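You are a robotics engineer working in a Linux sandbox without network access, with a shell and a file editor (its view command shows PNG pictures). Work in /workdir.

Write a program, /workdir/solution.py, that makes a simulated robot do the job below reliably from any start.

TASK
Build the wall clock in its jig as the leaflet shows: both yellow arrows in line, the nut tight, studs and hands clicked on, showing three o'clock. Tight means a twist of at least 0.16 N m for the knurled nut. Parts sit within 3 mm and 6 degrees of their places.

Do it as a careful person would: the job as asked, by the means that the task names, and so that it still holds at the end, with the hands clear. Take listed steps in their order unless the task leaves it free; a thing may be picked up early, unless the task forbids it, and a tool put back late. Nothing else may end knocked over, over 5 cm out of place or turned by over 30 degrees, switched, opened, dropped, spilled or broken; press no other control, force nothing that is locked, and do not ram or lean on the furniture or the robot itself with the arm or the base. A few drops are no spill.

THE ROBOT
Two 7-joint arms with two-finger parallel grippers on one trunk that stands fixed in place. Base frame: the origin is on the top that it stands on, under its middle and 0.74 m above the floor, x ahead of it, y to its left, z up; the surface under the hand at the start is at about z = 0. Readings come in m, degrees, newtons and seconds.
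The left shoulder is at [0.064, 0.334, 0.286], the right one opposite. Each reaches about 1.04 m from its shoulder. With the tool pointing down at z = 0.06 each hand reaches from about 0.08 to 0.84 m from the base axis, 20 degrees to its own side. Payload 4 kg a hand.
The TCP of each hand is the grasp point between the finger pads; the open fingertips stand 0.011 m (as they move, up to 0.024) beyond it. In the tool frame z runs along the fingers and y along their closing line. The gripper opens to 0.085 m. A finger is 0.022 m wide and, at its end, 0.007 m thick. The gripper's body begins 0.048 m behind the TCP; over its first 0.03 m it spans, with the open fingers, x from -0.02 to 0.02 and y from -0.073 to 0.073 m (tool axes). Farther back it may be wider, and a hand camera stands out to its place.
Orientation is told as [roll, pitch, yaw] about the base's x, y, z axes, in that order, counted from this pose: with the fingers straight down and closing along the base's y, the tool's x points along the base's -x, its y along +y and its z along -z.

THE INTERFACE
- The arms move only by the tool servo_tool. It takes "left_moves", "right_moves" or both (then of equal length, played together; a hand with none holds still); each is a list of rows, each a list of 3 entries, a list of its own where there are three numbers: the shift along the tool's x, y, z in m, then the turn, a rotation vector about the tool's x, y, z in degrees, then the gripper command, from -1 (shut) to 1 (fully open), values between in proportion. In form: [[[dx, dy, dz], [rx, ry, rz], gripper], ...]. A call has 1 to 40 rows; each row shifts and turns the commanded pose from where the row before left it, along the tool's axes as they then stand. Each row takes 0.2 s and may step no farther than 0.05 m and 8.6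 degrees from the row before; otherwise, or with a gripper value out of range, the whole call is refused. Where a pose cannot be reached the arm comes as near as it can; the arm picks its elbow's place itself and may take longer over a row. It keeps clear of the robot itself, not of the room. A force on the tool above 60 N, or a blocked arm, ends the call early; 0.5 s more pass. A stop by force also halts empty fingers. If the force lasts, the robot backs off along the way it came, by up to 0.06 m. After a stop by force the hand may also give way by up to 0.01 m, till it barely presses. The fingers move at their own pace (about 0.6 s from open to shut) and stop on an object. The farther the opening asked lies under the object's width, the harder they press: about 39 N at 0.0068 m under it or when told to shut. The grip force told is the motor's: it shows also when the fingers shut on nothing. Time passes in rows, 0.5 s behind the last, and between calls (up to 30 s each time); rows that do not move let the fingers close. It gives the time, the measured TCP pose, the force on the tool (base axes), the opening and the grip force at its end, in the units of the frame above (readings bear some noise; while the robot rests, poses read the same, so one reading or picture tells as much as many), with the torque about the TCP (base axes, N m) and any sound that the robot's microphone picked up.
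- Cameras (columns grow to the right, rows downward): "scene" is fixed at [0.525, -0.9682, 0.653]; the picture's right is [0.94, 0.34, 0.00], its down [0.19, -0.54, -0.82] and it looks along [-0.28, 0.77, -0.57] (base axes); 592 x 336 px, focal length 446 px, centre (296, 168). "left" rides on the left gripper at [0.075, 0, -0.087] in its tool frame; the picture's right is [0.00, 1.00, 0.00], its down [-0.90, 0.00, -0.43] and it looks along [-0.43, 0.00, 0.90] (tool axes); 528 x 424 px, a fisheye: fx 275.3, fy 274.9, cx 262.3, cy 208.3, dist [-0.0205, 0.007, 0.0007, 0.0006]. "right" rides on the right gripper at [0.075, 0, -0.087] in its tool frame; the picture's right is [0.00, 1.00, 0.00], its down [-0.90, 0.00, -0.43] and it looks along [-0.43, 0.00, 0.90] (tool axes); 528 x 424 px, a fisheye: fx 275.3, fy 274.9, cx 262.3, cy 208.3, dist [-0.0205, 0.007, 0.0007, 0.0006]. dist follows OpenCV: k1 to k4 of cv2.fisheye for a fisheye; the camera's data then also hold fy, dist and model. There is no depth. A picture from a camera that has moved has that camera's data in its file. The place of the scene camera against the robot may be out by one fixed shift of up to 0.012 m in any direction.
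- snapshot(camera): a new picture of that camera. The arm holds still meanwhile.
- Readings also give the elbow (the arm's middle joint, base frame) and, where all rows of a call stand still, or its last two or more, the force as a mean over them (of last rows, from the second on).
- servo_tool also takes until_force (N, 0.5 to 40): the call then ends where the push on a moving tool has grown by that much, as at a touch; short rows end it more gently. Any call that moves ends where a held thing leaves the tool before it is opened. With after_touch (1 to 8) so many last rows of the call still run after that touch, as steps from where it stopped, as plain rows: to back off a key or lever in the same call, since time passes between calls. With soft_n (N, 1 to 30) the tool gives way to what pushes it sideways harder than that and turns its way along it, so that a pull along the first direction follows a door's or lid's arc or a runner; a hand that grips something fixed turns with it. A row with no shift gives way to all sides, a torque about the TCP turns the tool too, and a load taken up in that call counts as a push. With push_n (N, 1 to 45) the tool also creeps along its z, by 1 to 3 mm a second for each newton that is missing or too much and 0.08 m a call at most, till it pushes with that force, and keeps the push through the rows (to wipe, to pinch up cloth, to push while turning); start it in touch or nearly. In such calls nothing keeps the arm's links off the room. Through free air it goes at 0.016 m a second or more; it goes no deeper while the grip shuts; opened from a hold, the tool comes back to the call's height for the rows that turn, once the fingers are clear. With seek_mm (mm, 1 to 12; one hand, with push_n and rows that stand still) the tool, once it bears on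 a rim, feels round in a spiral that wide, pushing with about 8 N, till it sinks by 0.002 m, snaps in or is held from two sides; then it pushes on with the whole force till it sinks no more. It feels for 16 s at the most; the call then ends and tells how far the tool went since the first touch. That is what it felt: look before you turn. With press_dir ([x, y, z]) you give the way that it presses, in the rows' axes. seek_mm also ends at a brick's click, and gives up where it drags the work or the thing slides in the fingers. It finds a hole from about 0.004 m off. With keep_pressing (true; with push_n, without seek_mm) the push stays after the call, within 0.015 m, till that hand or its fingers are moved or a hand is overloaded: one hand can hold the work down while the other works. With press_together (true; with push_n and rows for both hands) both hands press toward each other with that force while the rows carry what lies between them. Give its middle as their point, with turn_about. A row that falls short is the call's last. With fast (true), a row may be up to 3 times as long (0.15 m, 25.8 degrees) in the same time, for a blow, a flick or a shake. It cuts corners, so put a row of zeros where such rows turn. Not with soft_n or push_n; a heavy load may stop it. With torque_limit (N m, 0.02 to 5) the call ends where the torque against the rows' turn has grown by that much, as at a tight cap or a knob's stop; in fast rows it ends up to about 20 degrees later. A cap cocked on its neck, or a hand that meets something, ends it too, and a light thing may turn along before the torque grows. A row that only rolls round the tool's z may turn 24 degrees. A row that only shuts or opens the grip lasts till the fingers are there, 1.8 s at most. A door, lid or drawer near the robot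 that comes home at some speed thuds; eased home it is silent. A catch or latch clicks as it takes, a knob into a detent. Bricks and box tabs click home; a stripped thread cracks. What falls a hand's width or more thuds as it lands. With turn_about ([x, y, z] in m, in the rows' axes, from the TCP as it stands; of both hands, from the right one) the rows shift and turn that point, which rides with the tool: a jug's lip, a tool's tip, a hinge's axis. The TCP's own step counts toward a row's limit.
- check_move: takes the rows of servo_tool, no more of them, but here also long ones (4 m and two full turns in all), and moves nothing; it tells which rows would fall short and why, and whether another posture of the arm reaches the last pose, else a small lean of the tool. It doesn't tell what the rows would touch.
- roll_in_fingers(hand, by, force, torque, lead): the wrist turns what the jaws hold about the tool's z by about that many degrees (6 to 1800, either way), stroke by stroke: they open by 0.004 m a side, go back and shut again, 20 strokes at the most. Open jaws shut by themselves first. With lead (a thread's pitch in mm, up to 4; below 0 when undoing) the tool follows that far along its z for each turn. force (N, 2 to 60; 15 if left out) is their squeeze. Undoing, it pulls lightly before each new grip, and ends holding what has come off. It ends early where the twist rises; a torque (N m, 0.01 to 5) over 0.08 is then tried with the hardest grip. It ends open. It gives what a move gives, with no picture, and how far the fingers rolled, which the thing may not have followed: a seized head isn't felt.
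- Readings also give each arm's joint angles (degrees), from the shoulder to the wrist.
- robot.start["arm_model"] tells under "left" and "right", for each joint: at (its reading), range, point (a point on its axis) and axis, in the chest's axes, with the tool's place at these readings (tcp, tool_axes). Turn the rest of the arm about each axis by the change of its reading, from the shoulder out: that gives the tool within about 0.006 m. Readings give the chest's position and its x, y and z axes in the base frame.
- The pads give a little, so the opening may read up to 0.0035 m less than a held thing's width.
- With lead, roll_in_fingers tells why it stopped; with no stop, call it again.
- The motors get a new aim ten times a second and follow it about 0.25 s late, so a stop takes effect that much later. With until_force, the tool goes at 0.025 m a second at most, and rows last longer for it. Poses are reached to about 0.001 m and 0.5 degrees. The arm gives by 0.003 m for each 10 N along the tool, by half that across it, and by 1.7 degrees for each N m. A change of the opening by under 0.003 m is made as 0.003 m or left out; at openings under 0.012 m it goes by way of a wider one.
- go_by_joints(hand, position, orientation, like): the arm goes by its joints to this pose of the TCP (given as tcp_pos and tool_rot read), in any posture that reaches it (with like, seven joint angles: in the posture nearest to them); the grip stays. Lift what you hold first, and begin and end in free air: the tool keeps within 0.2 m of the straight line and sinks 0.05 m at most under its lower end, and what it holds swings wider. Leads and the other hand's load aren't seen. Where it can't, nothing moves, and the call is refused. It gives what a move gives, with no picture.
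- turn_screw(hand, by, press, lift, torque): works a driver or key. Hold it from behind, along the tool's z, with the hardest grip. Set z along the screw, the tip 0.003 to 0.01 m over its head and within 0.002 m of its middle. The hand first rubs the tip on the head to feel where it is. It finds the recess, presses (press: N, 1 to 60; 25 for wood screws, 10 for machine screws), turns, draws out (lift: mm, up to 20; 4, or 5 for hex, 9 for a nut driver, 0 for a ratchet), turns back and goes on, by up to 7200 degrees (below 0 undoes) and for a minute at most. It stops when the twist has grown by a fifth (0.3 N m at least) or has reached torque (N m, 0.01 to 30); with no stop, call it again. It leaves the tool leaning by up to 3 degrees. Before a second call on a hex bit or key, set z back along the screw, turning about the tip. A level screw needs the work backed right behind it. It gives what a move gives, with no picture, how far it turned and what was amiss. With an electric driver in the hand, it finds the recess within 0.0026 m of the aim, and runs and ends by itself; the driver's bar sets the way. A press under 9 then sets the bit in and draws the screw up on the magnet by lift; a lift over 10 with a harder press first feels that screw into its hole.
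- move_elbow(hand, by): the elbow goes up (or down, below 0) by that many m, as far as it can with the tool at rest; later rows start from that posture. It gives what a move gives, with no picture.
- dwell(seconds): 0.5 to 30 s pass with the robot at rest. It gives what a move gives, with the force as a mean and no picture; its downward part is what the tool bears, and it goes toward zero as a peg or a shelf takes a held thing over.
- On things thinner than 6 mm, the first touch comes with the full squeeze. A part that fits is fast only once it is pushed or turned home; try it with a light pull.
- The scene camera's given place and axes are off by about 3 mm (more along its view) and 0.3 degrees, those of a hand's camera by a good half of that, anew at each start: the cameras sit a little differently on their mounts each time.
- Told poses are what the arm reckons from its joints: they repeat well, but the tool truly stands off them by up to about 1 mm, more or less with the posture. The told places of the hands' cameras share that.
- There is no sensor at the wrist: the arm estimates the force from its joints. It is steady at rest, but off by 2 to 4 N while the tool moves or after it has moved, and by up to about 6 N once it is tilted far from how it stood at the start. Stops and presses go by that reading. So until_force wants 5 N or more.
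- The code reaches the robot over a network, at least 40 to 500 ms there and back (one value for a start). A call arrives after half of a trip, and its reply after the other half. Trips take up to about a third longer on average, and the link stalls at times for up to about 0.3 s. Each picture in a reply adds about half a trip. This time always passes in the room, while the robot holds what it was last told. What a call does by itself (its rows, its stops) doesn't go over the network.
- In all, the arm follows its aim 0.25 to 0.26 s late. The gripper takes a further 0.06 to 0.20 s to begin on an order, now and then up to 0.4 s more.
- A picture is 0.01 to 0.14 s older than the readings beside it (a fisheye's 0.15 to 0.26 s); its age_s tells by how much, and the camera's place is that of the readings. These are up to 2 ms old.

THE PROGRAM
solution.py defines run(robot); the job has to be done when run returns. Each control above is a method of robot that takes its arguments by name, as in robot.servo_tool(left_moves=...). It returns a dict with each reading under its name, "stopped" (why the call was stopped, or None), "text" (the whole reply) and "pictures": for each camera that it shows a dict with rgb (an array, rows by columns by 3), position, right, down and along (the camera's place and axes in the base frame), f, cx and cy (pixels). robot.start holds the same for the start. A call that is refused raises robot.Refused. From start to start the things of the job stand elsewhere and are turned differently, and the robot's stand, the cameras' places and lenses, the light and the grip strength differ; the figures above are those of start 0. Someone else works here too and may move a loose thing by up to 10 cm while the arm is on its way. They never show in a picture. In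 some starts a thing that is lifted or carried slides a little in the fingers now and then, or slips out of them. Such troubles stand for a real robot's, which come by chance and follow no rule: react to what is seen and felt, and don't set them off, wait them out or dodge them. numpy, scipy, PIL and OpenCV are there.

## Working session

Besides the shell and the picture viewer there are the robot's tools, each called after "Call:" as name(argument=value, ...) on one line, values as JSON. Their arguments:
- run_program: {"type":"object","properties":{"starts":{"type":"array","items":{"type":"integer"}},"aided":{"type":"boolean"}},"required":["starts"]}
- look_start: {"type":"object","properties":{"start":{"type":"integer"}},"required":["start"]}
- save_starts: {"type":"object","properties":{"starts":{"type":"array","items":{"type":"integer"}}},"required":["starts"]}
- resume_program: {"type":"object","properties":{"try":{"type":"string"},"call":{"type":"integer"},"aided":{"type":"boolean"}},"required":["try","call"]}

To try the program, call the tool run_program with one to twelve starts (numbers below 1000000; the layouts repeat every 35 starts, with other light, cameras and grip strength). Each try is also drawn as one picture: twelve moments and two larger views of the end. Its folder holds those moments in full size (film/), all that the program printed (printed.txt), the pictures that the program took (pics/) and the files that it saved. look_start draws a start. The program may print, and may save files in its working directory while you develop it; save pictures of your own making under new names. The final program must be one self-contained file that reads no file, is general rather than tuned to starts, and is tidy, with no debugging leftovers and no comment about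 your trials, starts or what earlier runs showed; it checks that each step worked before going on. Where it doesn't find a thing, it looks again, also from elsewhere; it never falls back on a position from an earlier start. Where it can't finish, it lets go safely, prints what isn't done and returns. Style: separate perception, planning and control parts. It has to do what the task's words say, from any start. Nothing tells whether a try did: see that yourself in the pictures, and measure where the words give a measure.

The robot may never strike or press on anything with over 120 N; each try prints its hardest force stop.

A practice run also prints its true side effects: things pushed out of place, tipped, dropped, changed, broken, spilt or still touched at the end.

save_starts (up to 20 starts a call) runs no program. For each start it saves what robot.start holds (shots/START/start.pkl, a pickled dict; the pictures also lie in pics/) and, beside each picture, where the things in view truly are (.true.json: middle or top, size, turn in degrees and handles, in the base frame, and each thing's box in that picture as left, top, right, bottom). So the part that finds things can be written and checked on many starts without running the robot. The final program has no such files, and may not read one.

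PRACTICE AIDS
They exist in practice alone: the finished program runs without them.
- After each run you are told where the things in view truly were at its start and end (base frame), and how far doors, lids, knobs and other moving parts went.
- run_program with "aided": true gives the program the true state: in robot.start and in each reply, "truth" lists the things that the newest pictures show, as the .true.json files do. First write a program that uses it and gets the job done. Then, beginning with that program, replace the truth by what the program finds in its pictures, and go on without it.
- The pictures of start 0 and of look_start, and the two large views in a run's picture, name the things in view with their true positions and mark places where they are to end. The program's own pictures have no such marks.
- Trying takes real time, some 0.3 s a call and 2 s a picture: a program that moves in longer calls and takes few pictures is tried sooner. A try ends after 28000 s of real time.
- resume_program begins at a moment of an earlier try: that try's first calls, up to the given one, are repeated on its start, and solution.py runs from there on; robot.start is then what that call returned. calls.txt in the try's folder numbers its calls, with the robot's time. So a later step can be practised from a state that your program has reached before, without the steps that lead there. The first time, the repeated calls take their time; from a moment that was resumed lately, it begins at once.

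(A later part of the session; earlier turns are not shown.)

```bash
cd /workdir; cat exp/rec.py exp/b1.py; cat tools/build.py tools/dev.py tools/data.py tools/fake.py
```

```text
import pickle, time, os, traceback
np.set_printoptions(suppress=True, linewidth=200, precision=2)
LOG = open('log.txt', 'w')
def say(*a):
    print(*a, file=LOG); LOG.flush()
class Rec:
    def __init__(s, robot):
        s.r = robot; s.Refused = robot.Refused; s.n = 0; s.start = dict(robot.start); s.truth = {}; s.last_truth = None
    def __getattr__(s, name):
        def f(**kw):
            try: rep = getattr(s.r, name)(**kw)
            except s.r.Refused as e: say('  REFUSED', name, e); raise
            s.n += 1
            if name == 'snapshot': s.last_truth = rep.get('truth')
            hands = [h for h in ('left', 'right') if h + '_moves' in kw or kw.get('hand') == h]
            opt = {k: v for k, v in kw.items() if 'moves' not in k and k not in ('position', 'orientation', 'like', 'hand')}
            say(f"  #{s.n} {name} {opt} t={rep.get('time_s')}", *[f"{h[0]} n={len(kw.get(h+'_moves',[]))} p={np.array(rep[h+'_tcp_pos'])*1000} r={rep[h+'_tool_rot']} F={rep[h+'_wrist_force']} w={rep[h+'_width']} q={np.round(rep[h+'_joint angles']).astype(int)}" for h in hands], rep['stopped'] or '')
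            extra = [l for l in rep['text'].split('\n') if not l.startswith(('left_', 'right_', 'time_s', 'chest', 'truth')) and 'joints allow' not in l]
            if name != 'snapshot' and extra: say('     TEXT', ' | '.join(extra)[:500])
            return rep
        return f
_look = Arm.look
def look(self):
    v = _look(self); rec = self.rig.robot; pic = dict(self.rig.readings['pictures'][self.hand])
    pic['png'] = cv2.imencode('.png', np.asarray(pic.pop('rgb'), np.uint8))[1]
    v.name = f'v{rec.n:04d}'
    pickle.dump(dict(pic=pic, tool=(v.tool.p, v.tool.R), cam=(v.camera.p, v.camera.R), opening=v.opening, truth=rec.last_truth, hand=self.hand), open(v.name + '.pkl', 'wb'))
    return v
Arm.look = look
def run(robot):
    rec = Rec(robot); rig = Rig(rec); scene = Scene(); crew = Crew(rig, scene); index = []; known = {}
    def note(kind, views, **more):
        index.append(dict(kind=kind, views=[v.name for v in views], **more))
        for t in rec.last_truth or []: known[(t['name'], tuple(t['centre']))] = t
    for t in robot.start.get('truth', []): known[(t['name'], tuple(t['centre']))] = t
    try:
        arm = crew.active
        for p in ((0.25, 0, 0.40),):
            a, q, _ = crew.easiest(lambda arm: [[Pose(p, tool_down(y))] for y in (180, 150, 210)], [arm])
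            crew.go(a, q); note('overview', [a.look()])
        disc = [t for t in known.values() if t['name'] == 'poured disc'][0]; c = np.array(disc['centre']) * [1, 1, 0]
        yaw = 0 if c[1] > 0.3 else 45
        J = Pose.level(c - turn(Z, yaw) @ [0.059, 0.2153, 0], yaw)
        scene.furnish(J, Pose(J.apply([0.183, 0.033, 0]), J.R @ turn(Y, 30)), [(TRAY, J @ Pose([-0.0609, -0.1974, 0])), (RACK, J @ Pose([0.0758, -0.1872, 0])), (DISC, Pose(c + Z * 0.05))])
        for t in known.values():
            if t['name'] == 'clock movement': scene.fixtures.append((MOVEMENT, Pose.level(np.array(t['centre']) * [1, 1, 0], t['yaw'] + 90)))
        for a in crew.arms():
            n = rec.n; jig = crew.calibrate(a); say('cal', a.hand, a.mount.p * 1000, jig.p * 1000, jig.yaw)
            index.append(dict(kind='cal', hand=a.hand, jig=(jig.p, jig.R), mount=(a.mount.p, a.mount.R), calls=(n, rec.n)))
        for u, v in ((0.05, 0.12), (-0.2, 0.05), (-0.2, -0.25), (0.0, -0.12), (0.15, -0.33)):
            try: note('survey', crew.look_at(J.apply([u, v, 0]), (0.34, 0.30, 0.38)))
            except Setback as e: say('SETBACK survey', u, v, e)
        todo = list(known.values())
        while todo:
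            t = min(todo, key=lambda t: np.linalg.norm(np.array(t['centre']) - crew.active.pose.p)); todo.remove(t)
            big = t['name'] in ('poured disc', 'clock movement')
            try: note('close', crew.look_at(np.array(t['centre']) + np.random.normal(0, 0.003, 3) * [1, 1, 0], (0.24, 0.28) if t['name'] == 'poured disc' else (0.2, 0.24) if big else (0.16, 0.19, 0.23), 0.08), thing=t)
            except Setback as e: say('SETBACK close', t['name'], t['centre'], e)
        for a in crew.arms(): crew.park(a)
    except Setback as e:
        say('SETBACK', e, traceback.format_exc()); print('setback', e)
    pickle.dump(dict(index=index, known=list(known.values()), start=dict(rec.start, pictures=None)), open('index.pkl', 'wb'))
"""build.py [exp files...]: concatenates src (and experiment files) into solution.py"""
import sys, glob
files=sorted(glob.glob('/workdir/src/[0-9]*.py'))
out=''.join(open(f).read() for f in files)
for f in sys.argv[1:]: out+='\n\n'+open(f).read()
open('/workdir/solution.py','w').write(out)
compile(out,'solution.py','exec'); print(len(out.splitlines()),'lines')
import glob, pickle, sys, json, time
for f in sorted(glob.glob('/workdir/src/[1-6]*.py')): exec(compile(open(f).read(),f,'exec'))
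sys.path.insert(0,'/workdir/tools')
from mont import mont
np.set_printoptions(suppress=True,linewidth=160)
def load(run,name): return pickle.load(open(f'/workdir/runs/{run}/{name}.pkl','rb'))
def start(s): return pickle.load(open(f'/workdir/shots/{s}/start.pkl','rb'))
M0=Pose(MOUNT.p+np.array([-0.72,-0.41,-0.6])*MM, MOUNT.R@turn([0.27,-0.146,-0.04],0.31).T)
def oldview(run,name,mount=None):
    d=load(run,name); h=d['cam']
    T=Pose(d[h+'_tcp_pos'],Rotation.from_euler('xyz',d[h+'_tool_rot'],degrees=True).as_matrix()@DOWN)
    v=View(d['pic'],T@(mount or M0),T,d[h+'_width']); v.raw=d['pic']['rgb']; return v
def show(view,items=(),ctr=None,n=40,k=6,gamma=0.8,edges=True):
    """crop round 3D point ctr with outlines of (shape,pose)"""
    im=(getattr(view,'raw',None)/255. if hasattr(view,'raw') else view.rgb)[...,::-1]
    im=(255*np.clip(im/max(0.4,np.percentile(im,99.5)),0,1)**gamma).astype(np.uint8)
    if ctr is None: x0=y0=0
    else:
        u=view.project(np.asarray(ctr,float)); x0,y0=int(np.clip(u[0],0,im.shape[1]))-n,int(np.clip(u[1],0,im.shape[0]))-n
        im=cv2.copyMakeBorder(im,n,n,n,n,0)[y0+n:y0+3*n,x0+n:x0+3*n]
    im=cv2.resize(im,None,fx=k,fy=k,interpolation=cv2.INTER_CUBIC)
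    for it in items:
        e=Edges(view,it[0],it[1],1.5,tint=it[2] if len(it)>2 else None)
        if len(e.points)==0: continue
        for p,a in zip(e.pixels,e.agreement()):
            q=(p-(x0,y0)+0.5)*k-0.5
            cv2.circle(im,(int(round(q[0])),int(round(q[1]))),1 if k>=2 else 0,(0,255,0) if a>0.4 else (255,0,255),-1)
    return im
def tri(views,pix):
    A=np.zeros((3,3)); b=np.zeros(3)
    for v,u in zip(views,pix):
        d=v.ray(np.array(u,float)); M=np.eye(3)-np.outer(d,d); A+=M; b+=M@v.camera.p
    return np.linalg.solve(A,b)
def measure(make,x0,views,sig=None,reaches=(4,3,2,1.5,1.5,1.5),tint=None):
    """make(x)->list of (shape,pose); fits parameters x by edges (sample counts must not change for small steps)"""
    x=np.array(x0,float); sig=np.full(len(x),3.0) if sig is None else np.array(sig,float)
    for reach in reaches:
        H=np.diag(sig**-2.0); g=-(x-x0)/sig**2; base=make(x); alt=[make(x+np.eye(len(x))[i]*1e-4) for i in range(len(x))]
        for j,(sh,po) in enumerate(base):
            W=po.apply(sh.points); dW=np.array([(a[j][1].apply(a[j][0].points)-W)/1e-4 if len(a[j][0].points)==len(W) else W*0 for a in alt])
            for v in views:
                e=Edges(v,sh,po,reach,[b for i,b in enumerate(base) if i!=j],tint)
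                if not len(e.points): continue
                idx=np.argmin(((e.points[:,None]-W[None])**2).sum(-1),1)
                J=np.einsum('pnk,nk->np',dW[:,idx],e.gradient); w=e.weights(0.6*reach)
                H+=J.T@(J*w[:,None]); g+=J.T@(w*e.offsets)
        x+=np.linalg.solve(H,g)
    return x
def labview(run,name):
    d=load(run,name); v=View(d['pic'],Pose(*d['cam']),Pose(*d['tool']),d['opening']); v.raw=d['pic']['rgb']; return v
def recview(run,name):
    d=load(run,name); pic=dict(d['pic']); pic['rgb']=cv2.imdecode(pic.pop('png'),-1)
    v=View(pic,Pose(*d['cam']),Pose(*d['tool']),d['opening']); v.raw=pic['rgb']; v.truth=d['truth']; v.name=name; v.hand=d['hand']; return v
exec(open('/workdir/tools/dev.py').read())
RUNS=['021_start%d'%s for s in (1,7,9,12,15,18,20,21,23)]
NAME={'movement':'clock movement','disc':'poured disc','gold stud':'gold hour stud','white stud':'white hour stud'}
KN={NAME.get(k.name,k.name):k for k in KINDS}
def scene_of(r):
    d=load(r,'index'); J=Pose(*[e for e in d['index'] if e['kind']=='cal'][0]['jig']); sc=Scene()
    sc.furnish(J, Pose(J.apply([0.183, 0.033, 0]), J.R @ turn(Y, 30)), [(TRAY, J @ Pose([-0.0609, -0.1974, 0])), (RACK, J @ Pose([0.0758, -0.1872, 0]))])
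    return d,sc
"""dry run of solution.py on a kinematic stand-in (pictures are the start's): catches typos"""
import sys, pickle, os, numpy as np
sys.path.insert(0,'/workdir/tools'); from truth import things
os.makedirs('/tmp/dry',exist_ok=True); os.chdir('/tmp/dry')
ns={}; exec(compile(open('/workdir/solution.py').read(),'solution.py','exec'),ns); globals().update({k:v for k,v in ns.items() if not k.startswith('__')})
class Fake:
    class Refused(Exception): pass
    def __init__(s,st):
        s.start=pickle.load(open(f'/workdir/shots/{st}/start.pkl','rb')); s.start['truth']=things(st); s.d=dict(s.start); s.c={h:Chain(s.start,h) for h in('left','right')}
        s.q={h:np.array(s.start[h+'_joint angles']) for h in s.c}
    def rep(s,**k):
        for h in s.c:
            T=s.c[h].forward(s.q[h])[0]; s.d[h+'_tcp_pos']=T.p.tolist(); s.d[h+'_tool_rot']=Rotation.from_matrix(T.R@DOWN).as_euler('xyz',degrees=True).round(1).tolist(); s.d[h+'_joint angles']=s.q[h].tolist()
        s.d['time_s']=round(s.d['time_s'],1)
        return {**s.d,'text':'',**k}
    def servo_tool(s,**kw):
        for h in s.c:
            rows=kw.get(h+'_moves')
            if not rows: continue
            T=s.c[h].forward(s.q[h])[0]
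            for d,r,g in rows:
                assert np.linalg.norm(d)<=0.05 and np.linalg.norm(r)<=(24 if r[0]==r[1]==0 else 8.6) and len(rows)<=40
                T=T@Pose(d,Rotation.from_rotvec(r,degrees=True).as_matrix()); s.d[h+'_width']=(g+1)/2*0.085
                q=s.c[h].track(s.q[h],T)
                if q is not None: s.q[h]=q
        s.d['time_s']+=0.5+0.2*len(kw.get('left_moves') or kw.get('right_moves'))
        return s.rep()
    def go_by_joints(s,hand,position,orientation,like):
        s.d['time_s']+=max(2.6,np.abs(s.q[hand]-like).max()/20); s.q[hand]=np.array(like); return s.rep()
    def __getattr__(s,n): return lambda **k: s.rep()
if os.environ.get('NOCAL'): ns['fit_mount']=lambda views,shape,pose:(views[0].tool.inverse()@views[0].camera,pose)
f=Fake(int(sys.argv[1]) if len(sys.argv)>1 else 0)
ns['run'](f); print('sim time',f.d['time_s'])
```

```bash
cd /workdir; cat /tmp/t5.py /tmp/t6.py /tmp/t7.py; cat tools/truth.py; cat tools/lg.sh; ls runs | tail -20; ls runs/021_start1 | head -30
```

```text
exec(open('/workdir/tools/data.py').read())
out=[]
for r in RUNS[int(sys.argv[1])::2]:
    d,sc=scene_of(r)
    for e in d['index']:
        if e['kind']!='close' or e['thing']['name']=='poured disc': continue
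        th=e['thing']; K=KN[th['name']]; vs=[recview(r,n) for n in e['views']]; c=np.array(th['centre'])
        spot=c*[1,1,0]+Z*0.012; P=Plan(vs[0],spot,0.06,sc.room[1:]); S=CloseLook(vs,sc.fixtures); res={}
        for k in KINDS[1:]:
            ms=[m for m in P.matches(k.shape,k.middle,usual_rests(k),k.tint,6) if np.linalg.norm((m.pose.apply(k.middle)-spot)[:2])<max(0.01,.6*K.radius)]
            if ms and (ms[0].score>0.3 or k is K):
                f=S.recognise(k,ms[0].pose); res[k.name]=(ms[0].score,f.score,S.merit(k,f),f.pose.p,f.pose.R)
        out.append((r,th,K.name,res,e['views']))
pickle.dump(out,open('/tmp/t5_%s.pkl'%sys.argv[1],'wb'))
exec(open('/workdir/tools/data.py').read())
out=pickle.load(open('/tmp/t5_0.pkl','rb'))+pickle.load(open('/tmp/t5_1.pkl','rb'))
for k in KINDS[1:]:
    rows=[];bad=[];riv={}
    for r,th,name,res,_ in out:
        if name!=k.name: continue
        if name not in res: bad.append((r[9:],'none')); continue
        ps,s,m,p,R=res[name]; P=Pose(p,R); err=np.linalg.norm(P.apply((k.shape.low+k.shape.high)/2)-th['centre'])*1000; dt=abs(P.tilt-th['tilt'])
        rows.append((ps,s,m,err,dt))
        if dt>9 or err>2.8: bad.append((r[9:],th['tilt'],int(P.tilt),round(float(err),1),round(s,2)))
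        for n,x in res.items():
            if n!=name: riv.setdefault(n[:6],[]).append((x[2]/m,x[1]))
    a=np.array(rows); print(k.name,len(a),'plan',np.percentile(a[:,0],[0,50]).round(2),'score',np.percentile(a[:,1],[0,10,50]).round(2),'err',np.percentile(a[:,3],[50,100]).round(1),'bad',bad,'rivals',{n:np.max(x,0).round(2).tolist() for n,x in riv.items()})
exec(open('/workdir/tools/data.py').read())
ims=[]
for r in RUNS:
    d,sc=scene_of(r); v=recview(r,d['index'][0]['views'][0]); t=time.time(); J=sc.jig; scr=list(TRUNK); o=[]; it=[]
    for shape,level in ((JIG,.04),(RACK,.012),(TRAY,.008)):
        f=find_fixture(v,shape,level,scr); scr.append((shape,f.pose)); L=J.inverse()@f.pose; o.append('%.2f %s %d'%(f.score,(L.p[:2]*1000).round(),L.yaw)); it.append((shape,f.pose))
        if shape is JIG: jf=f
    g=find_fixture(v,JIG,.04,scr); h=find_fixture(v,TRAY,.008,scr)
    f=find_leaflet(v,jf.pose); L=J.inverse()@f.pose
    print(r[9:],' | '.join(o),'| leaf %.2f %d'%(f.score,f.length),(L.p[:2]*1000).round(),round(L.yaw),'false %.2f %.2f'%(g.score,h.score),'%.1fs'%(time.time()-t))
    ims.append(show(v,it+[(LEAFLET,f.pose,whiteness)],k=2))
cv2.imwrite('v/a.png',mont([ims[0],ims[2]],2,.9))
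import json,sys,pickle
def things(s):
    out={}
    for c in ('scene','left','right'):
        for t in json.load(open(f'/workdir/shots/{s}/pics/000_{c}.true.json'))['things']:
            out[(t['name'],tuple(t['centre']))]=t
    return sorted(out.values(),key=lambda t:t['name'])
if __name__=='__main__':
    for s in range(35):
        T=things(s)
        d=pickle.load(open(f'/workdir/shots/{s}/start.pkl','rb'))
        print('---',s,'L',d['left_tcp_pos'],d['left_tool_rot'],'R',d['right_tcp_pos'],d['right_tool_rot'],'chest',d['chest position'])
        print('   ', ' | '.join(f"{t['name'][:9]} {t['centre']} y{t['yaw']:.0f} t{t['tilt']}" for t in T if 'stud' not in t['name']))
        print('   gold', [t['tilt'] for t in T if 'gold' in t['name']],'white',[t['tilt'] for t in T if 'white' in t['name']])
#!/bin/bash
# lg.sh run [from-call]: short log
awk -v from="${2:-0}" '/^  #/{split($1,a,"#"); on=(a[2]+0>=from)} on||from==0{print}' /workdir/runs/$1/log.txt | grep -v 'snapshot' | sed -E "s/(left|right) joints allow a turn about the tool's z of: \[[^]]*\]( \| )?//g; s/ q=\[[^]]*\]//g; s/stopped in row ([0-9]+) \((left|right) hand\): the force on the tool changed by as much as was asked; the commanded pose now lies on the row's line, as far along as the tool got/STOP\1/g; s/servo_tool //; s/ +/ /g" | grep -v -E '^ TEXT ?(STOP[0-9]*)?$' | cut -c1-${3:-330}
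013_start0
014_start0
015_start0
016_start0
017_start0
018_start0
019_start0
020_start0
021_start1
021_start12
021_start15
021_start18
021_start20
021_start21
021_start23
021_start3
021_start31
021_start6
021_start7
021_start9
calls.txt
film
film.png
index.pkl
log.txt
pics
printed.txt
solution.py
v0002.pkl
v0005.pkl
v0007.pkl
v0009.pkl
v0014.pkl
v0016.pkl
v0018.pkl
v0020.pkl
v0022.pkl
v0024.pkl
v0026.pkl
v0028.pkl
v0030.pkl
v0032.pkl
v0034.pkl
v0036.pkl
v0038.pkl
v0040.pkl
v0042.pkl
v0044.pkl
v0046.pkl
v0048.pkl
```

View /workdir/start0/pics/000_scene.png

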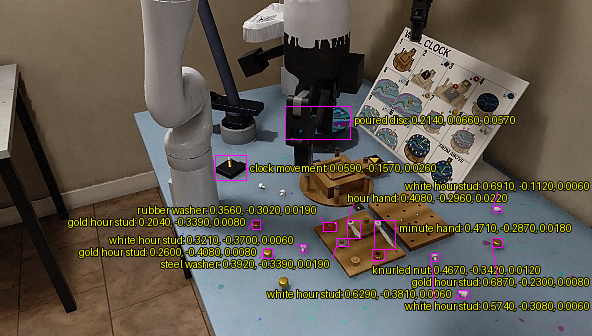

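```bash
cd /workdir; wc -l exp/*; cat exp/lab.py; for f in a3 a5 a6 a7; do echo "#### $f"; cat exp/$f.py; done
```

```text
   37 exp/a1.py
   43 exp/a10.py
   28 exp/a11.py
   26 exp/a2.py
   29 exp/a3.py
   37 exp/a4.py
   36 exp/a5.py
   32 exp/a6.py
   24 exp/a7.py
   33 exp/a8.py
   25 exp/a9.py
   33 exp/b1.py
   71 exp/base.py
   15 exp/e1.py
   30 exp/e2.py
   24 exp/e3.py
   17 exp/e4.py
   41 exp/kin.py
  109 exp/lab.py
   29 exp/rec.py
  719 total
import pickle, time, os
np.set_printoptions(suppress=True, linewidth=200, precision=2)
LOG = open('log.txt', 'w')
def say(*a):
    print(*a, file=LOG); LOG.flush()
class Rec:
    def __init__(s, robot, st):
        s.r = robot; s.Refused = robot.Refused; s.n = 0
        s.start = dict(robot.start)
        if 'arm_model' not in s.start or robot.start['time_s'] > 0:
            base = pickle.load(open(f'/workdir/shots/{st}/start.pkl', 'rb'))
            s.base = base
        else: s.base = s.start
    def __getattr__(s, name):
        def f(**kw):
            t = time.time(); rep = getattr(s.r, name)(**kw); s.n += 1
            hands = [h for h in ('left', 'right') if h + '_moves' in kw or kw.get('hand') == h]
            opt = {k: v for k, v in kw.items() if 'moves' not in k and k not in ('position', 'orientation', 'like', 'hand')}
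            say(f"  #{s.n} {name} {opt} t={rep.get('time_s')}", *[f"{h[0]} n={len(kw.get(h+'_moves',[]))} p={np.array(rep[h+'_tcp_pos'])*1000} r={rep[h+'_tool_rot']} F={rep[h+'_wrist_force']} M={rep[h+'_moment']} w={rep[h+'_width']} g={rep[h+'_gripper_force']} q={np.round(rep[h+'_joint angles']).astype(int)}" for h in hands], rep['stopped'] or '')
            extra = [l for l in rep['text'].split('\n') if not l.startswith(('left_', 'right_', 'time_s', 'chest'))]
            if name != 'snapshot' and extra: say('     TEXT', ' | '.join(extra)[:600])
            return rep
        return f
def tool_at(p, yaw, lean=0.0):
    """camera side toward yaw; lean>0: fingers point toward the camera side"""
    R = turn(Z, yaw + 180) @ DOWN
    return Pose(p, R @ turn(Y, lean))
class Lab:
    def __init__(s, robot, st=0, jig=None):
        s.rec = Rec(robot, st); s.rig = Rig(s.rec)
        now = dict(s.rig.readings); s.rig.readings.update(s.rec.base)
        s.L, s.R = Arm(s.rig, 'left'), Arm(s.rig, 'right'); s.rig.readings.update(now)
        if 0: s.R.mount = Pose(MOUNT.p + np.array([-0.72, -0.41, -0.6]) * MM, MOUNT.R @ turn([0.27, -0.146, -0.04], 0.31).T)
        for a in (s.L, s.R): a.chain.rest = np.array([0, -8, 0, 62, 0, 105, 150.0 * (1 if a is s.L else -1)])
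        s.jig = jig or Pose.level([0.3245, -0.128, 0], 45)
        J = s.jig
        leaf = Pose(J.apply([0.183, 0.033, 0]), J.R @ turn(Y, 30))
        s.fix = {'table': (Shape([box((-2000, 2000), (-2000, 2000), (-100, 0))], spacing=5000), Pose()),
                 'walls': (Shape([box((420, 600), (-2000, 2000), (0, 2000)), box((-2000, 2000), (770, 900), (0, 2000))], spacing=5000), J),
                 'leaf': (Shape([box((-8, 60), (-215, 215), (0, 320))], spacing=5000), leaf),
                 'jig': (JIG, J), 'tray': (TRAY, J @ Pose([-0.0609, -0.1974, 0])), 'rack': (RACK, J @ Pose([0.0758, -0.1872, 0])),
                 'ped': (PEDESTAL, J @ Pose([0.059, 0.2153, 0]))}
        s.n = 0
    def mover(s, arm, held=None, margin=2):
        other = s.L if arm is s.R else s.R
        probes = hand_probes(arm.opening, margin)
        if held is not None: probes = np.vstack([probes, held])
        return Mover(arm.chain, [*s.fix.values(), *TRUNK, *other.chain.bodies(other.joints)], probes)
    def go(s, arm, goal, onward=(), held=None):
        t = time.time(); m = s.mover(arm, held); q = m.posture_for(goal, onward)
        if q is None: raise Setback('no posture')
        legs = m.route(arm.joints, goal, q, onward)
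        if legs is None: raise Setback('no route')
        say('go', arm.hand, goal.p * 1000, ''.join('L' if isinstance(l, Pose) else 'J' for l in legs), 'plan %.2f' % (time.time() - t))
        arm.follow(legs)
    def look(s, arm, name):
        v = arm.look(); pic = s.rig.readings['pictures'][arm.hand]
        pickle.dump(dict(pic=pic, tool=(v.tool.p, v.tool.R), cam=(v.camera.p, v.camera.R), opening=v.opening), open(name + '.pkl', 'wb'))
        return v
    def fit(s, name, shape, guess, views, **kw):
        f = fit_outline(shape, guess, views, **kw)
        say('fit', name, f.pose.p * 1000, 'moved', (f.pose.p - guess.p) * 1000, 'yaw %.1f tilt %.1f score %.2f n %d' % (f.pose.yaw, f.pose.tilt, f.score, f.count))
        return f.pose
    def settle(s, arm, goal, tol=0.25):
        for _ in range(3):
            if arm.pose.gap(goal)[0] < tol * MM: break
            arm.glide(goal)
    def park(s, arm):
        q = arm.chain.rest.copy(); q[6] = np.clip(arm.joints[6], -150, 150)
        m = s.mover(arm)
        for q2, h in itertools.product((-8, -20), (0, 0.2, 0.3)):
            q[1] = q2; q[3] = 54 - q2 * 1.5
            legs, trail = m._trace(arm.joints, [arm.pose.raised(max(0, h - arm.pose.p[2])), q])
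            if trail and all(m.fits(x) for x in trail[1:]): return arm.follow(legs)
        raise Setback('cannot park')
    def calibrate(s, A):
        s.park(s.L if A is s.R else s.R)
        g = tool_at(s.jig.p + Z * 0.13, heading(s.jig.p - A.chain.shoulder)); q = next(A.chain.postures(g)); vs = []
        for i, q7 in enumerate(np.array([-110, 0, 110]) * np.sign(-A.joints[6])):
            q[6] = q7
            if i == 0: s.go(A, A.chain.forward(q)[0])
            else: A.swing(q)
            vs.append(s.look(A, f'{A.hand}_cal{i}'))
        A.mount, A.jig = fit_mount(vs, JIG, s.jig); say('mount', A.mount.p * 1000, 'jig', A.jig.p * 1000, A.jig.yaw)
    def save(s, name, **more):
        P = lambda v: (v.p, v.R)
        pickle.dump(dict(L=P(s.L.mount), R=P(s.R.mount), Lj=P(s.L.jig), Rj=P(s.R.jig), grips=(s.L.grip, s.R.grip), more={k: P(v) for k, v in more.items()}), open(name + '.state', 'wb'))
        say('CHECKPOINT', name, 'call', s.rec.n)
    def restore(s, path):
        d = pickle.load(open('/workdir/runs/' + path + '.state', 'rb'))
        s.L.mount, s.R.mount, s.L.jig, s.R.jig = (Pose(*d[k]) for k in ('L', 'R', 'Lj', 'Rj')); s.L.grip, s.R.grip = d['grips']
        return {k: Pose(*v) for k, v in d['more'].items()}
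    def pick(s, A, name, shape, guess, yaw, tip_z, width, open_by=0.012, squeeze=0.01):
        """vertical grasp; tip_z = fingertip height in the part's frame"""
        at = lambda pose: tool_at(pose.p + Z * (tip_z + fingertip(width)), yaw(pose) if callable(yaw) else yaw)
        s.go(A, at(guess).raised(0.055)); A.set_grip(min(FULL_OPENING, width + open_by + 0.01)); v = s.look(A, name + '_seen')
        pose = s.fit(name, shape, guess, [v], reaches=(8, 5, 3, 2, 1.5, 1.5))
        A.set_grip(width + open_by); A.glide(at(pose).raised(0.015)); A.feel(at(pose), 8); A.set_grip(max(0, width - squeeze))
        grasp = A.pose.inverse() @ pose; grasp.p[1] = 0
        A.glide(A.pose.raised(0.06))
        return grasp
    def inhand(s, A, name, shape, grasp, v):
        held = s.fit(name + ' held', shape, A.pose @ grasp, [v], shift=(2, 0.5, 0.1), swing=(0.5, 0.5, 2), axes=A.pose.R, reaches=(4, 3, 2, 1.5, 1.5))
        return A.pose.inverse() @ held
    def both(s, start, goal, GL, GR, step=0.012, **kw):
        d, a = start.gap(goal); n = int(max(d / step, a / 3)) + 1
        path = [start.toward(goal, i / n) for i in range(n + 1)]
        rows = {f'{A.hand}_moves': [A.rows(p @ G, q @ G, 1)[0] for p, q in zip(path, path[1:])] for A, G in ((s.L, GL), (s.R, GR))}
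        return s.rig.call('servo_tool', **rows, **kw)['stopped']
#### a3
def run(robot):
    b = Lab(robot); L, R = b.L, b.R
    try:
        b.calibrate(R); b.calibrate(L)
        mov = Pose.level([0.0564, -0.1654, 0], 73)
        grasp = b.pick(L, 'mov', MOVEMENT, mov, lambda p: p.yaw + 90, 0.0085, 0.056, 0.018)
        seat = L.jig.raised(0.04)
        b.go(L, (seat @ grasp.inverse()).raised(0.03), held=grasp.apply(MOVEMENT.vertices())); v = b.look(L, 'movover')
        grasp = b.inhand(L, 'mov', MOVEMENT, grasp, v); T = seat @ grasp.inverse()
        L.glide(T.raised(0.012)); L.feel(T.raised(-0.004), step=0.002); say('seat gap', (L.pose.p - T.p) * 1000)
        L.set_grip(0.066); L.glide(L.pose.raised(0.07)); v = b.look(L, 'movin')
        movL = b.fit('movin', MOVEMENT, seat, [v]); b.park(L)
        # rubber washer
        grasp = b.pick(R, 'rub', RUBBER_WASHER, Pose([0.356, -0.302, 0.018]), 135, -0.002, 0.026, squeeze=0.003)
        b.save('rub', grasp=grasp, movL=movL)
        T = tool_at(R.jig.p + Z * 0.12, 135); b.go(R, T); v = b.look(R, 'rubover')
        grasp = b.inhand(R, 'rub', RUBBER_WASHER, grasp, v)
        mov = b.fit('mov by right', MOVEMENT, R.jig.raised(0.04), [v], shift=(3, 3, 0.1), screens=[(RUBBER_WASHER, R.pose @ grasp)])
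        def over(z, off=(0, 0, 0)): return T.shifted(mov.p * [1, 1, 0] + Z * z + np.array(off) * MM - (T @ grasp).p)
        for off in ((0, 0, 0), (1, 0, 0), (-1, 0, 0), (0, 1.5, 0)):
            R.glide(over(0.094, off)); R.feel(over(0.068, off), step=0.002)
            say('TRY', off, 'washer at', ((R.pose @ grasp).p - mov.p * [1, 1, 0]) * 1000); b.look(R, f'rubtry{off[0]}{off[1]}')
            R.glide(R.pose.raised(0.094 - (R.pose @ grasp).p[2]))
            v = R.look(); grasp = b.inhand(R, 'rub', RUBBER_WASHER, grasp, v)
            mov = b.fit('mov by right', MOVEMENT, mov, [v], shift=(3, 3, 0.1), screens=[(RUBBER_WASHER, R.pose @ grasp)])
        R.glide(over(0.094)); R.feel(over(0.0585), step=0.002); R.set_grip(0.036); R.glide(R.pose.raised(0.06)); b.look(R, 'rubon')
        b.save('rubon', mov=mov, movL=movL)
    except Setback as e:
        say('SETBACK', e)
#### a5
def run(robot):
    b = Lab(robot); L, R = b.L, b.R
    st = b.restore('012_start0/atdisc'); mov = st['mov']; D0 = st['D0']
    try:
        c = (mov.p + L.jig.p - R.jig.p) * [1, 1, 0]
        def grips(D, phi, w, gap):
            r = np.sqrt(0.09 ** 2 - (w / 2) ** 2) + 0.011 + gap; z = Z * (0.001 + fingertip(w))
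            return [D.inverse() @ tool_at(D.p + direction(phi) * r + z, phi + 180), D.inverse() @ tool_at(D.p - direction(phi) * r + z, phi + 180)]
        w = 0.06; phi = 175
        G = grips(D0, phi, w, -0.007)
        b.rig.call('servo_tool', left_moves=L.rows(L.pose, D0 @ G[0], 10), right_moves=R.rows(R.pose, D0 @ G[1], 10))
        def see(name, guess):
            return b.fit(name, DISC, guess, [b.look(L, name)], shift=(3, 3, 3), swing=(2, 2, 2), reaches=(6, 4, 3, 2, 1.5, 1.5))
        D1 = see('discgrip', D0)
        GL, GR = D1.inverse() @ L.pose, D1.inverse() @ R.pose
        b.both(D1, D1.raised(0.055), GL, GR, step=0.008)
        D2 = Pose.level(c + Z * 0.105, L.jig.yaw)
        b.both(D1.raised(0.055), D2, GL, GR)
        D = see('discover', L.pose @ GL.inverse())
        for off in ((1.5, 0), (0, -1), (0, 0)):
            GL, GR = D.inverse() @ L.pose, D.inverse() @ R.pose
            T = Pose.level(c + np.array([*off, 74]) * MM, L.jig.yaw)
            b.both(D, T, GL, GR, step=0.006); D = see(f'dischover{off[0]}{off[1]}', L.pose @ GL.inverse())
            GL, GR = D.inverse() @ L.pose, D.inverse() @ R.pose
            b.both(D, T.raised(-0.026 if off == (0, 0) else -0.014), GL, GR, step=0.002, until_force=6)
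            D = see(f'discdown{off[0]}{off[1]}', L.pose @ GL.inverse()); say('TRY', off, (D.p - c) * 1000)
            if off != (0, 0):
                GL, GR = D.inverse() @ L.pose, D.inverse() @ R.pose
                b.both(D, D.raised(0.078 - D.p[2]), GL, GR, step=0.004); D = see('up', L.pose @ GL.inverse())
        out = unit(L.pose.p - R.pose.p) * [1, 1, 0] * 0.013
        b.rig.call('servo_tool', left_moves=L.rows(L.pose, L.pose.shifted(out), 6), right_moves=R.rows(R.pose, R.pose.shifted(-out), 6))
        b.rig.call('servo_tool', left_moves=L.rows(L.pose, L.pose.raised(0.06), 3), right_moves=R.rows(R.pose, R.pose.raised(0.06), 3))
        D = see('discon', D); b.park(L)
        b.save('discon', mov=mov, D=D)
    except Setback as e:
        say('SETBACK', e)
#### a6
def run(robot):
    b = Lab(robot); L, R = b.L, b.R
    st = b.restore('012_start0/atdisc'); mov = st['mov']
    try:
        L.glide(L.pose.raised(0.05)); R.glide(R.pose.shifted([0.08, -0.12, 0.02])); b.park(L)
        D = Pose.level(mov.p * [1, 1, 0] + Z * 0.052, R.jig.yaw); b.fix['disc'] = (DISC, D); 
        b.go(R, tool_at(D.p * [1, 1, 0] + Z * 0.135, 135)); D = b.fit('disc', DISC, D, [b.look(R, 'disc')], shift=(3, 3, 0.1), swing=(.1, .1, 3))
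        grasp = b.pick(R, 'steel', STEEL_WASHER, Pose([0.392, -0.339, 0.018]), 135, -0.0015, 0.0228, squeeze=0.003)
        T = tool_at(D.p * [1, 1, 0] + Z * 0.12, 135); b.go(R, T); v = b.look(R, 'steelover')
        grasp = b.inhand(R, 'steel', STEEL_WASHER, grasp, v)
        D = b.fit('disc', DISC, D, [v], shift=(3, 3, 0.1), swing=(.1, .1, 3))
        def over(z, off=(0, 0, 0)): return T.shifted(D.p * [1, 1, 0] + Z * z + np.array(off) * MM - (T @ grasp).p)
        for off in ((1.2, 0, 0), (0, -0.7, 0), (0, 0, 0)):
            R.glide(over(0.080, off)); R.feel(over(0.0685, off), step=0.002)
            say('TRY', off, 'washer at', ((R.pose @ grasp).p - D.p * [1, 1, 0]) * 1000); b.look(R, f'steeltry{off[0]}{off[1]}')
            if off != (0, 0, 0):
                R.glide(R.pose.raised(0.082 - (R.pose @ grasp).p[2]))
                v = R.look(); grasp = b.inhand(R, 'steel', STEEL_WASHER, grasp, v)
        R.set_grip(0.034); R.glide(R.pose.raised(0.045)); b.look(R, 'steelon')
        grasp = b.pick(R, 'nut', NUT, Pose([0.467, -0.342, 0.008]), 135, 0.0015, 0.023, squeeze=0.003)
        T = tool_at(D.p * [1, 1, 0] + Z * 0.12, 135); b.go(R, T); v = b.look(R, 'nutover')
        grasp = b.inhand(R, 'nut', NUT, grasp, v)
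        D = b.fit('disc', DISC, D, [v], shift=(3, 3, 0.1), swing=(.1, .1, 3))
        b.save('nutover', D=D, grasp=grasp)
        R.glide(over(0.080)); R.feel(over(0.066), step=0.001); say('nut at', ((R.pose @ grasp).p - D.p * [1, 1, 0]) * 1000); b.look(R, 'nuton')
        b.save('nuton', D=D, grasp=grasp)
        for i in range(3):
            b.rig.call('roll_in_fingers', hand='right', by=720, force=15, torque=0.2, lead=1.0)
            v = b.look(R, f'nutroll{i}'); b.fit('disc', DISC, D, [v], shift=(3, 3, 0.1), swing=(.1, .1, 5))
            b.fit('nut', NUT, Pose(D.p * [1, 1, 0] + Z * 0.072), [v], shift=(.5, .5, 4))
    except Setback as e:
        say('SETBACK', e)
#### a7
def run(robot):
    b = Lab(robot); L, R = b.L, b.R
    st = b.restore('014_start0/nuton'); D = st['D']; b.fix['disc'] = (DISC, D)
    def see(name):
        v = b.look(R, name); d = b.fit('disc', DISC, D, [v], shift=(3, 3, 0.1), swing=(.1, .1, 5), reaches=(8, 5, 3, 2, 1.5, 1.5))
        b.fit('nut', NUT, Pose(d.p * [1, 1, 0] + Z * 0.070), [v], shift=(.3, .3, 4)); return d
    try:
        for i in range(9):
            rep = b.rig.call('roll_in_fingers', hand='right', by=180 if i == 0 else 360, force=15, torque=0.25, lead=1.0)
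            R.grip = R.opening; D = see(f'n{i}')
            R.glide(tool_at(D.p * [1, 1, 0] + Z * (0.0675 + 0.024), R.pose.yaw))
            if i == 3: b.save('nutmid', D=D)
            if rep['stopped']: break
        b.save('nutdown', D=D)
        b.rig.call('roll_in_fingers', hand='right', by=180, force=15, torque=0.25, lead=1.0); D = see('again')
        R.glide(tool_at(D.p * [1, 1, 0] + Z * (0.0675 + 0.024), R.pose.yaw))
        b.rig.call('roll_in_fingers', hand='right', by=180, force=15, torque=0.5, lead=1.0); D = see('again2')
        R.glide(tool_at(D.p * [1, 1, 0] + Z * (0.0675 + 0.024), R.pose.yaw))
        R.set_grip(0.0)
        for i in range(8):
            R.play([[[0, 0, 0], [0, 0, 8], -1]]); b.rig.call('dwell', seconds=0.5)
        see('again3')
    except Setback as e:
        say('SETBACK', e)
```

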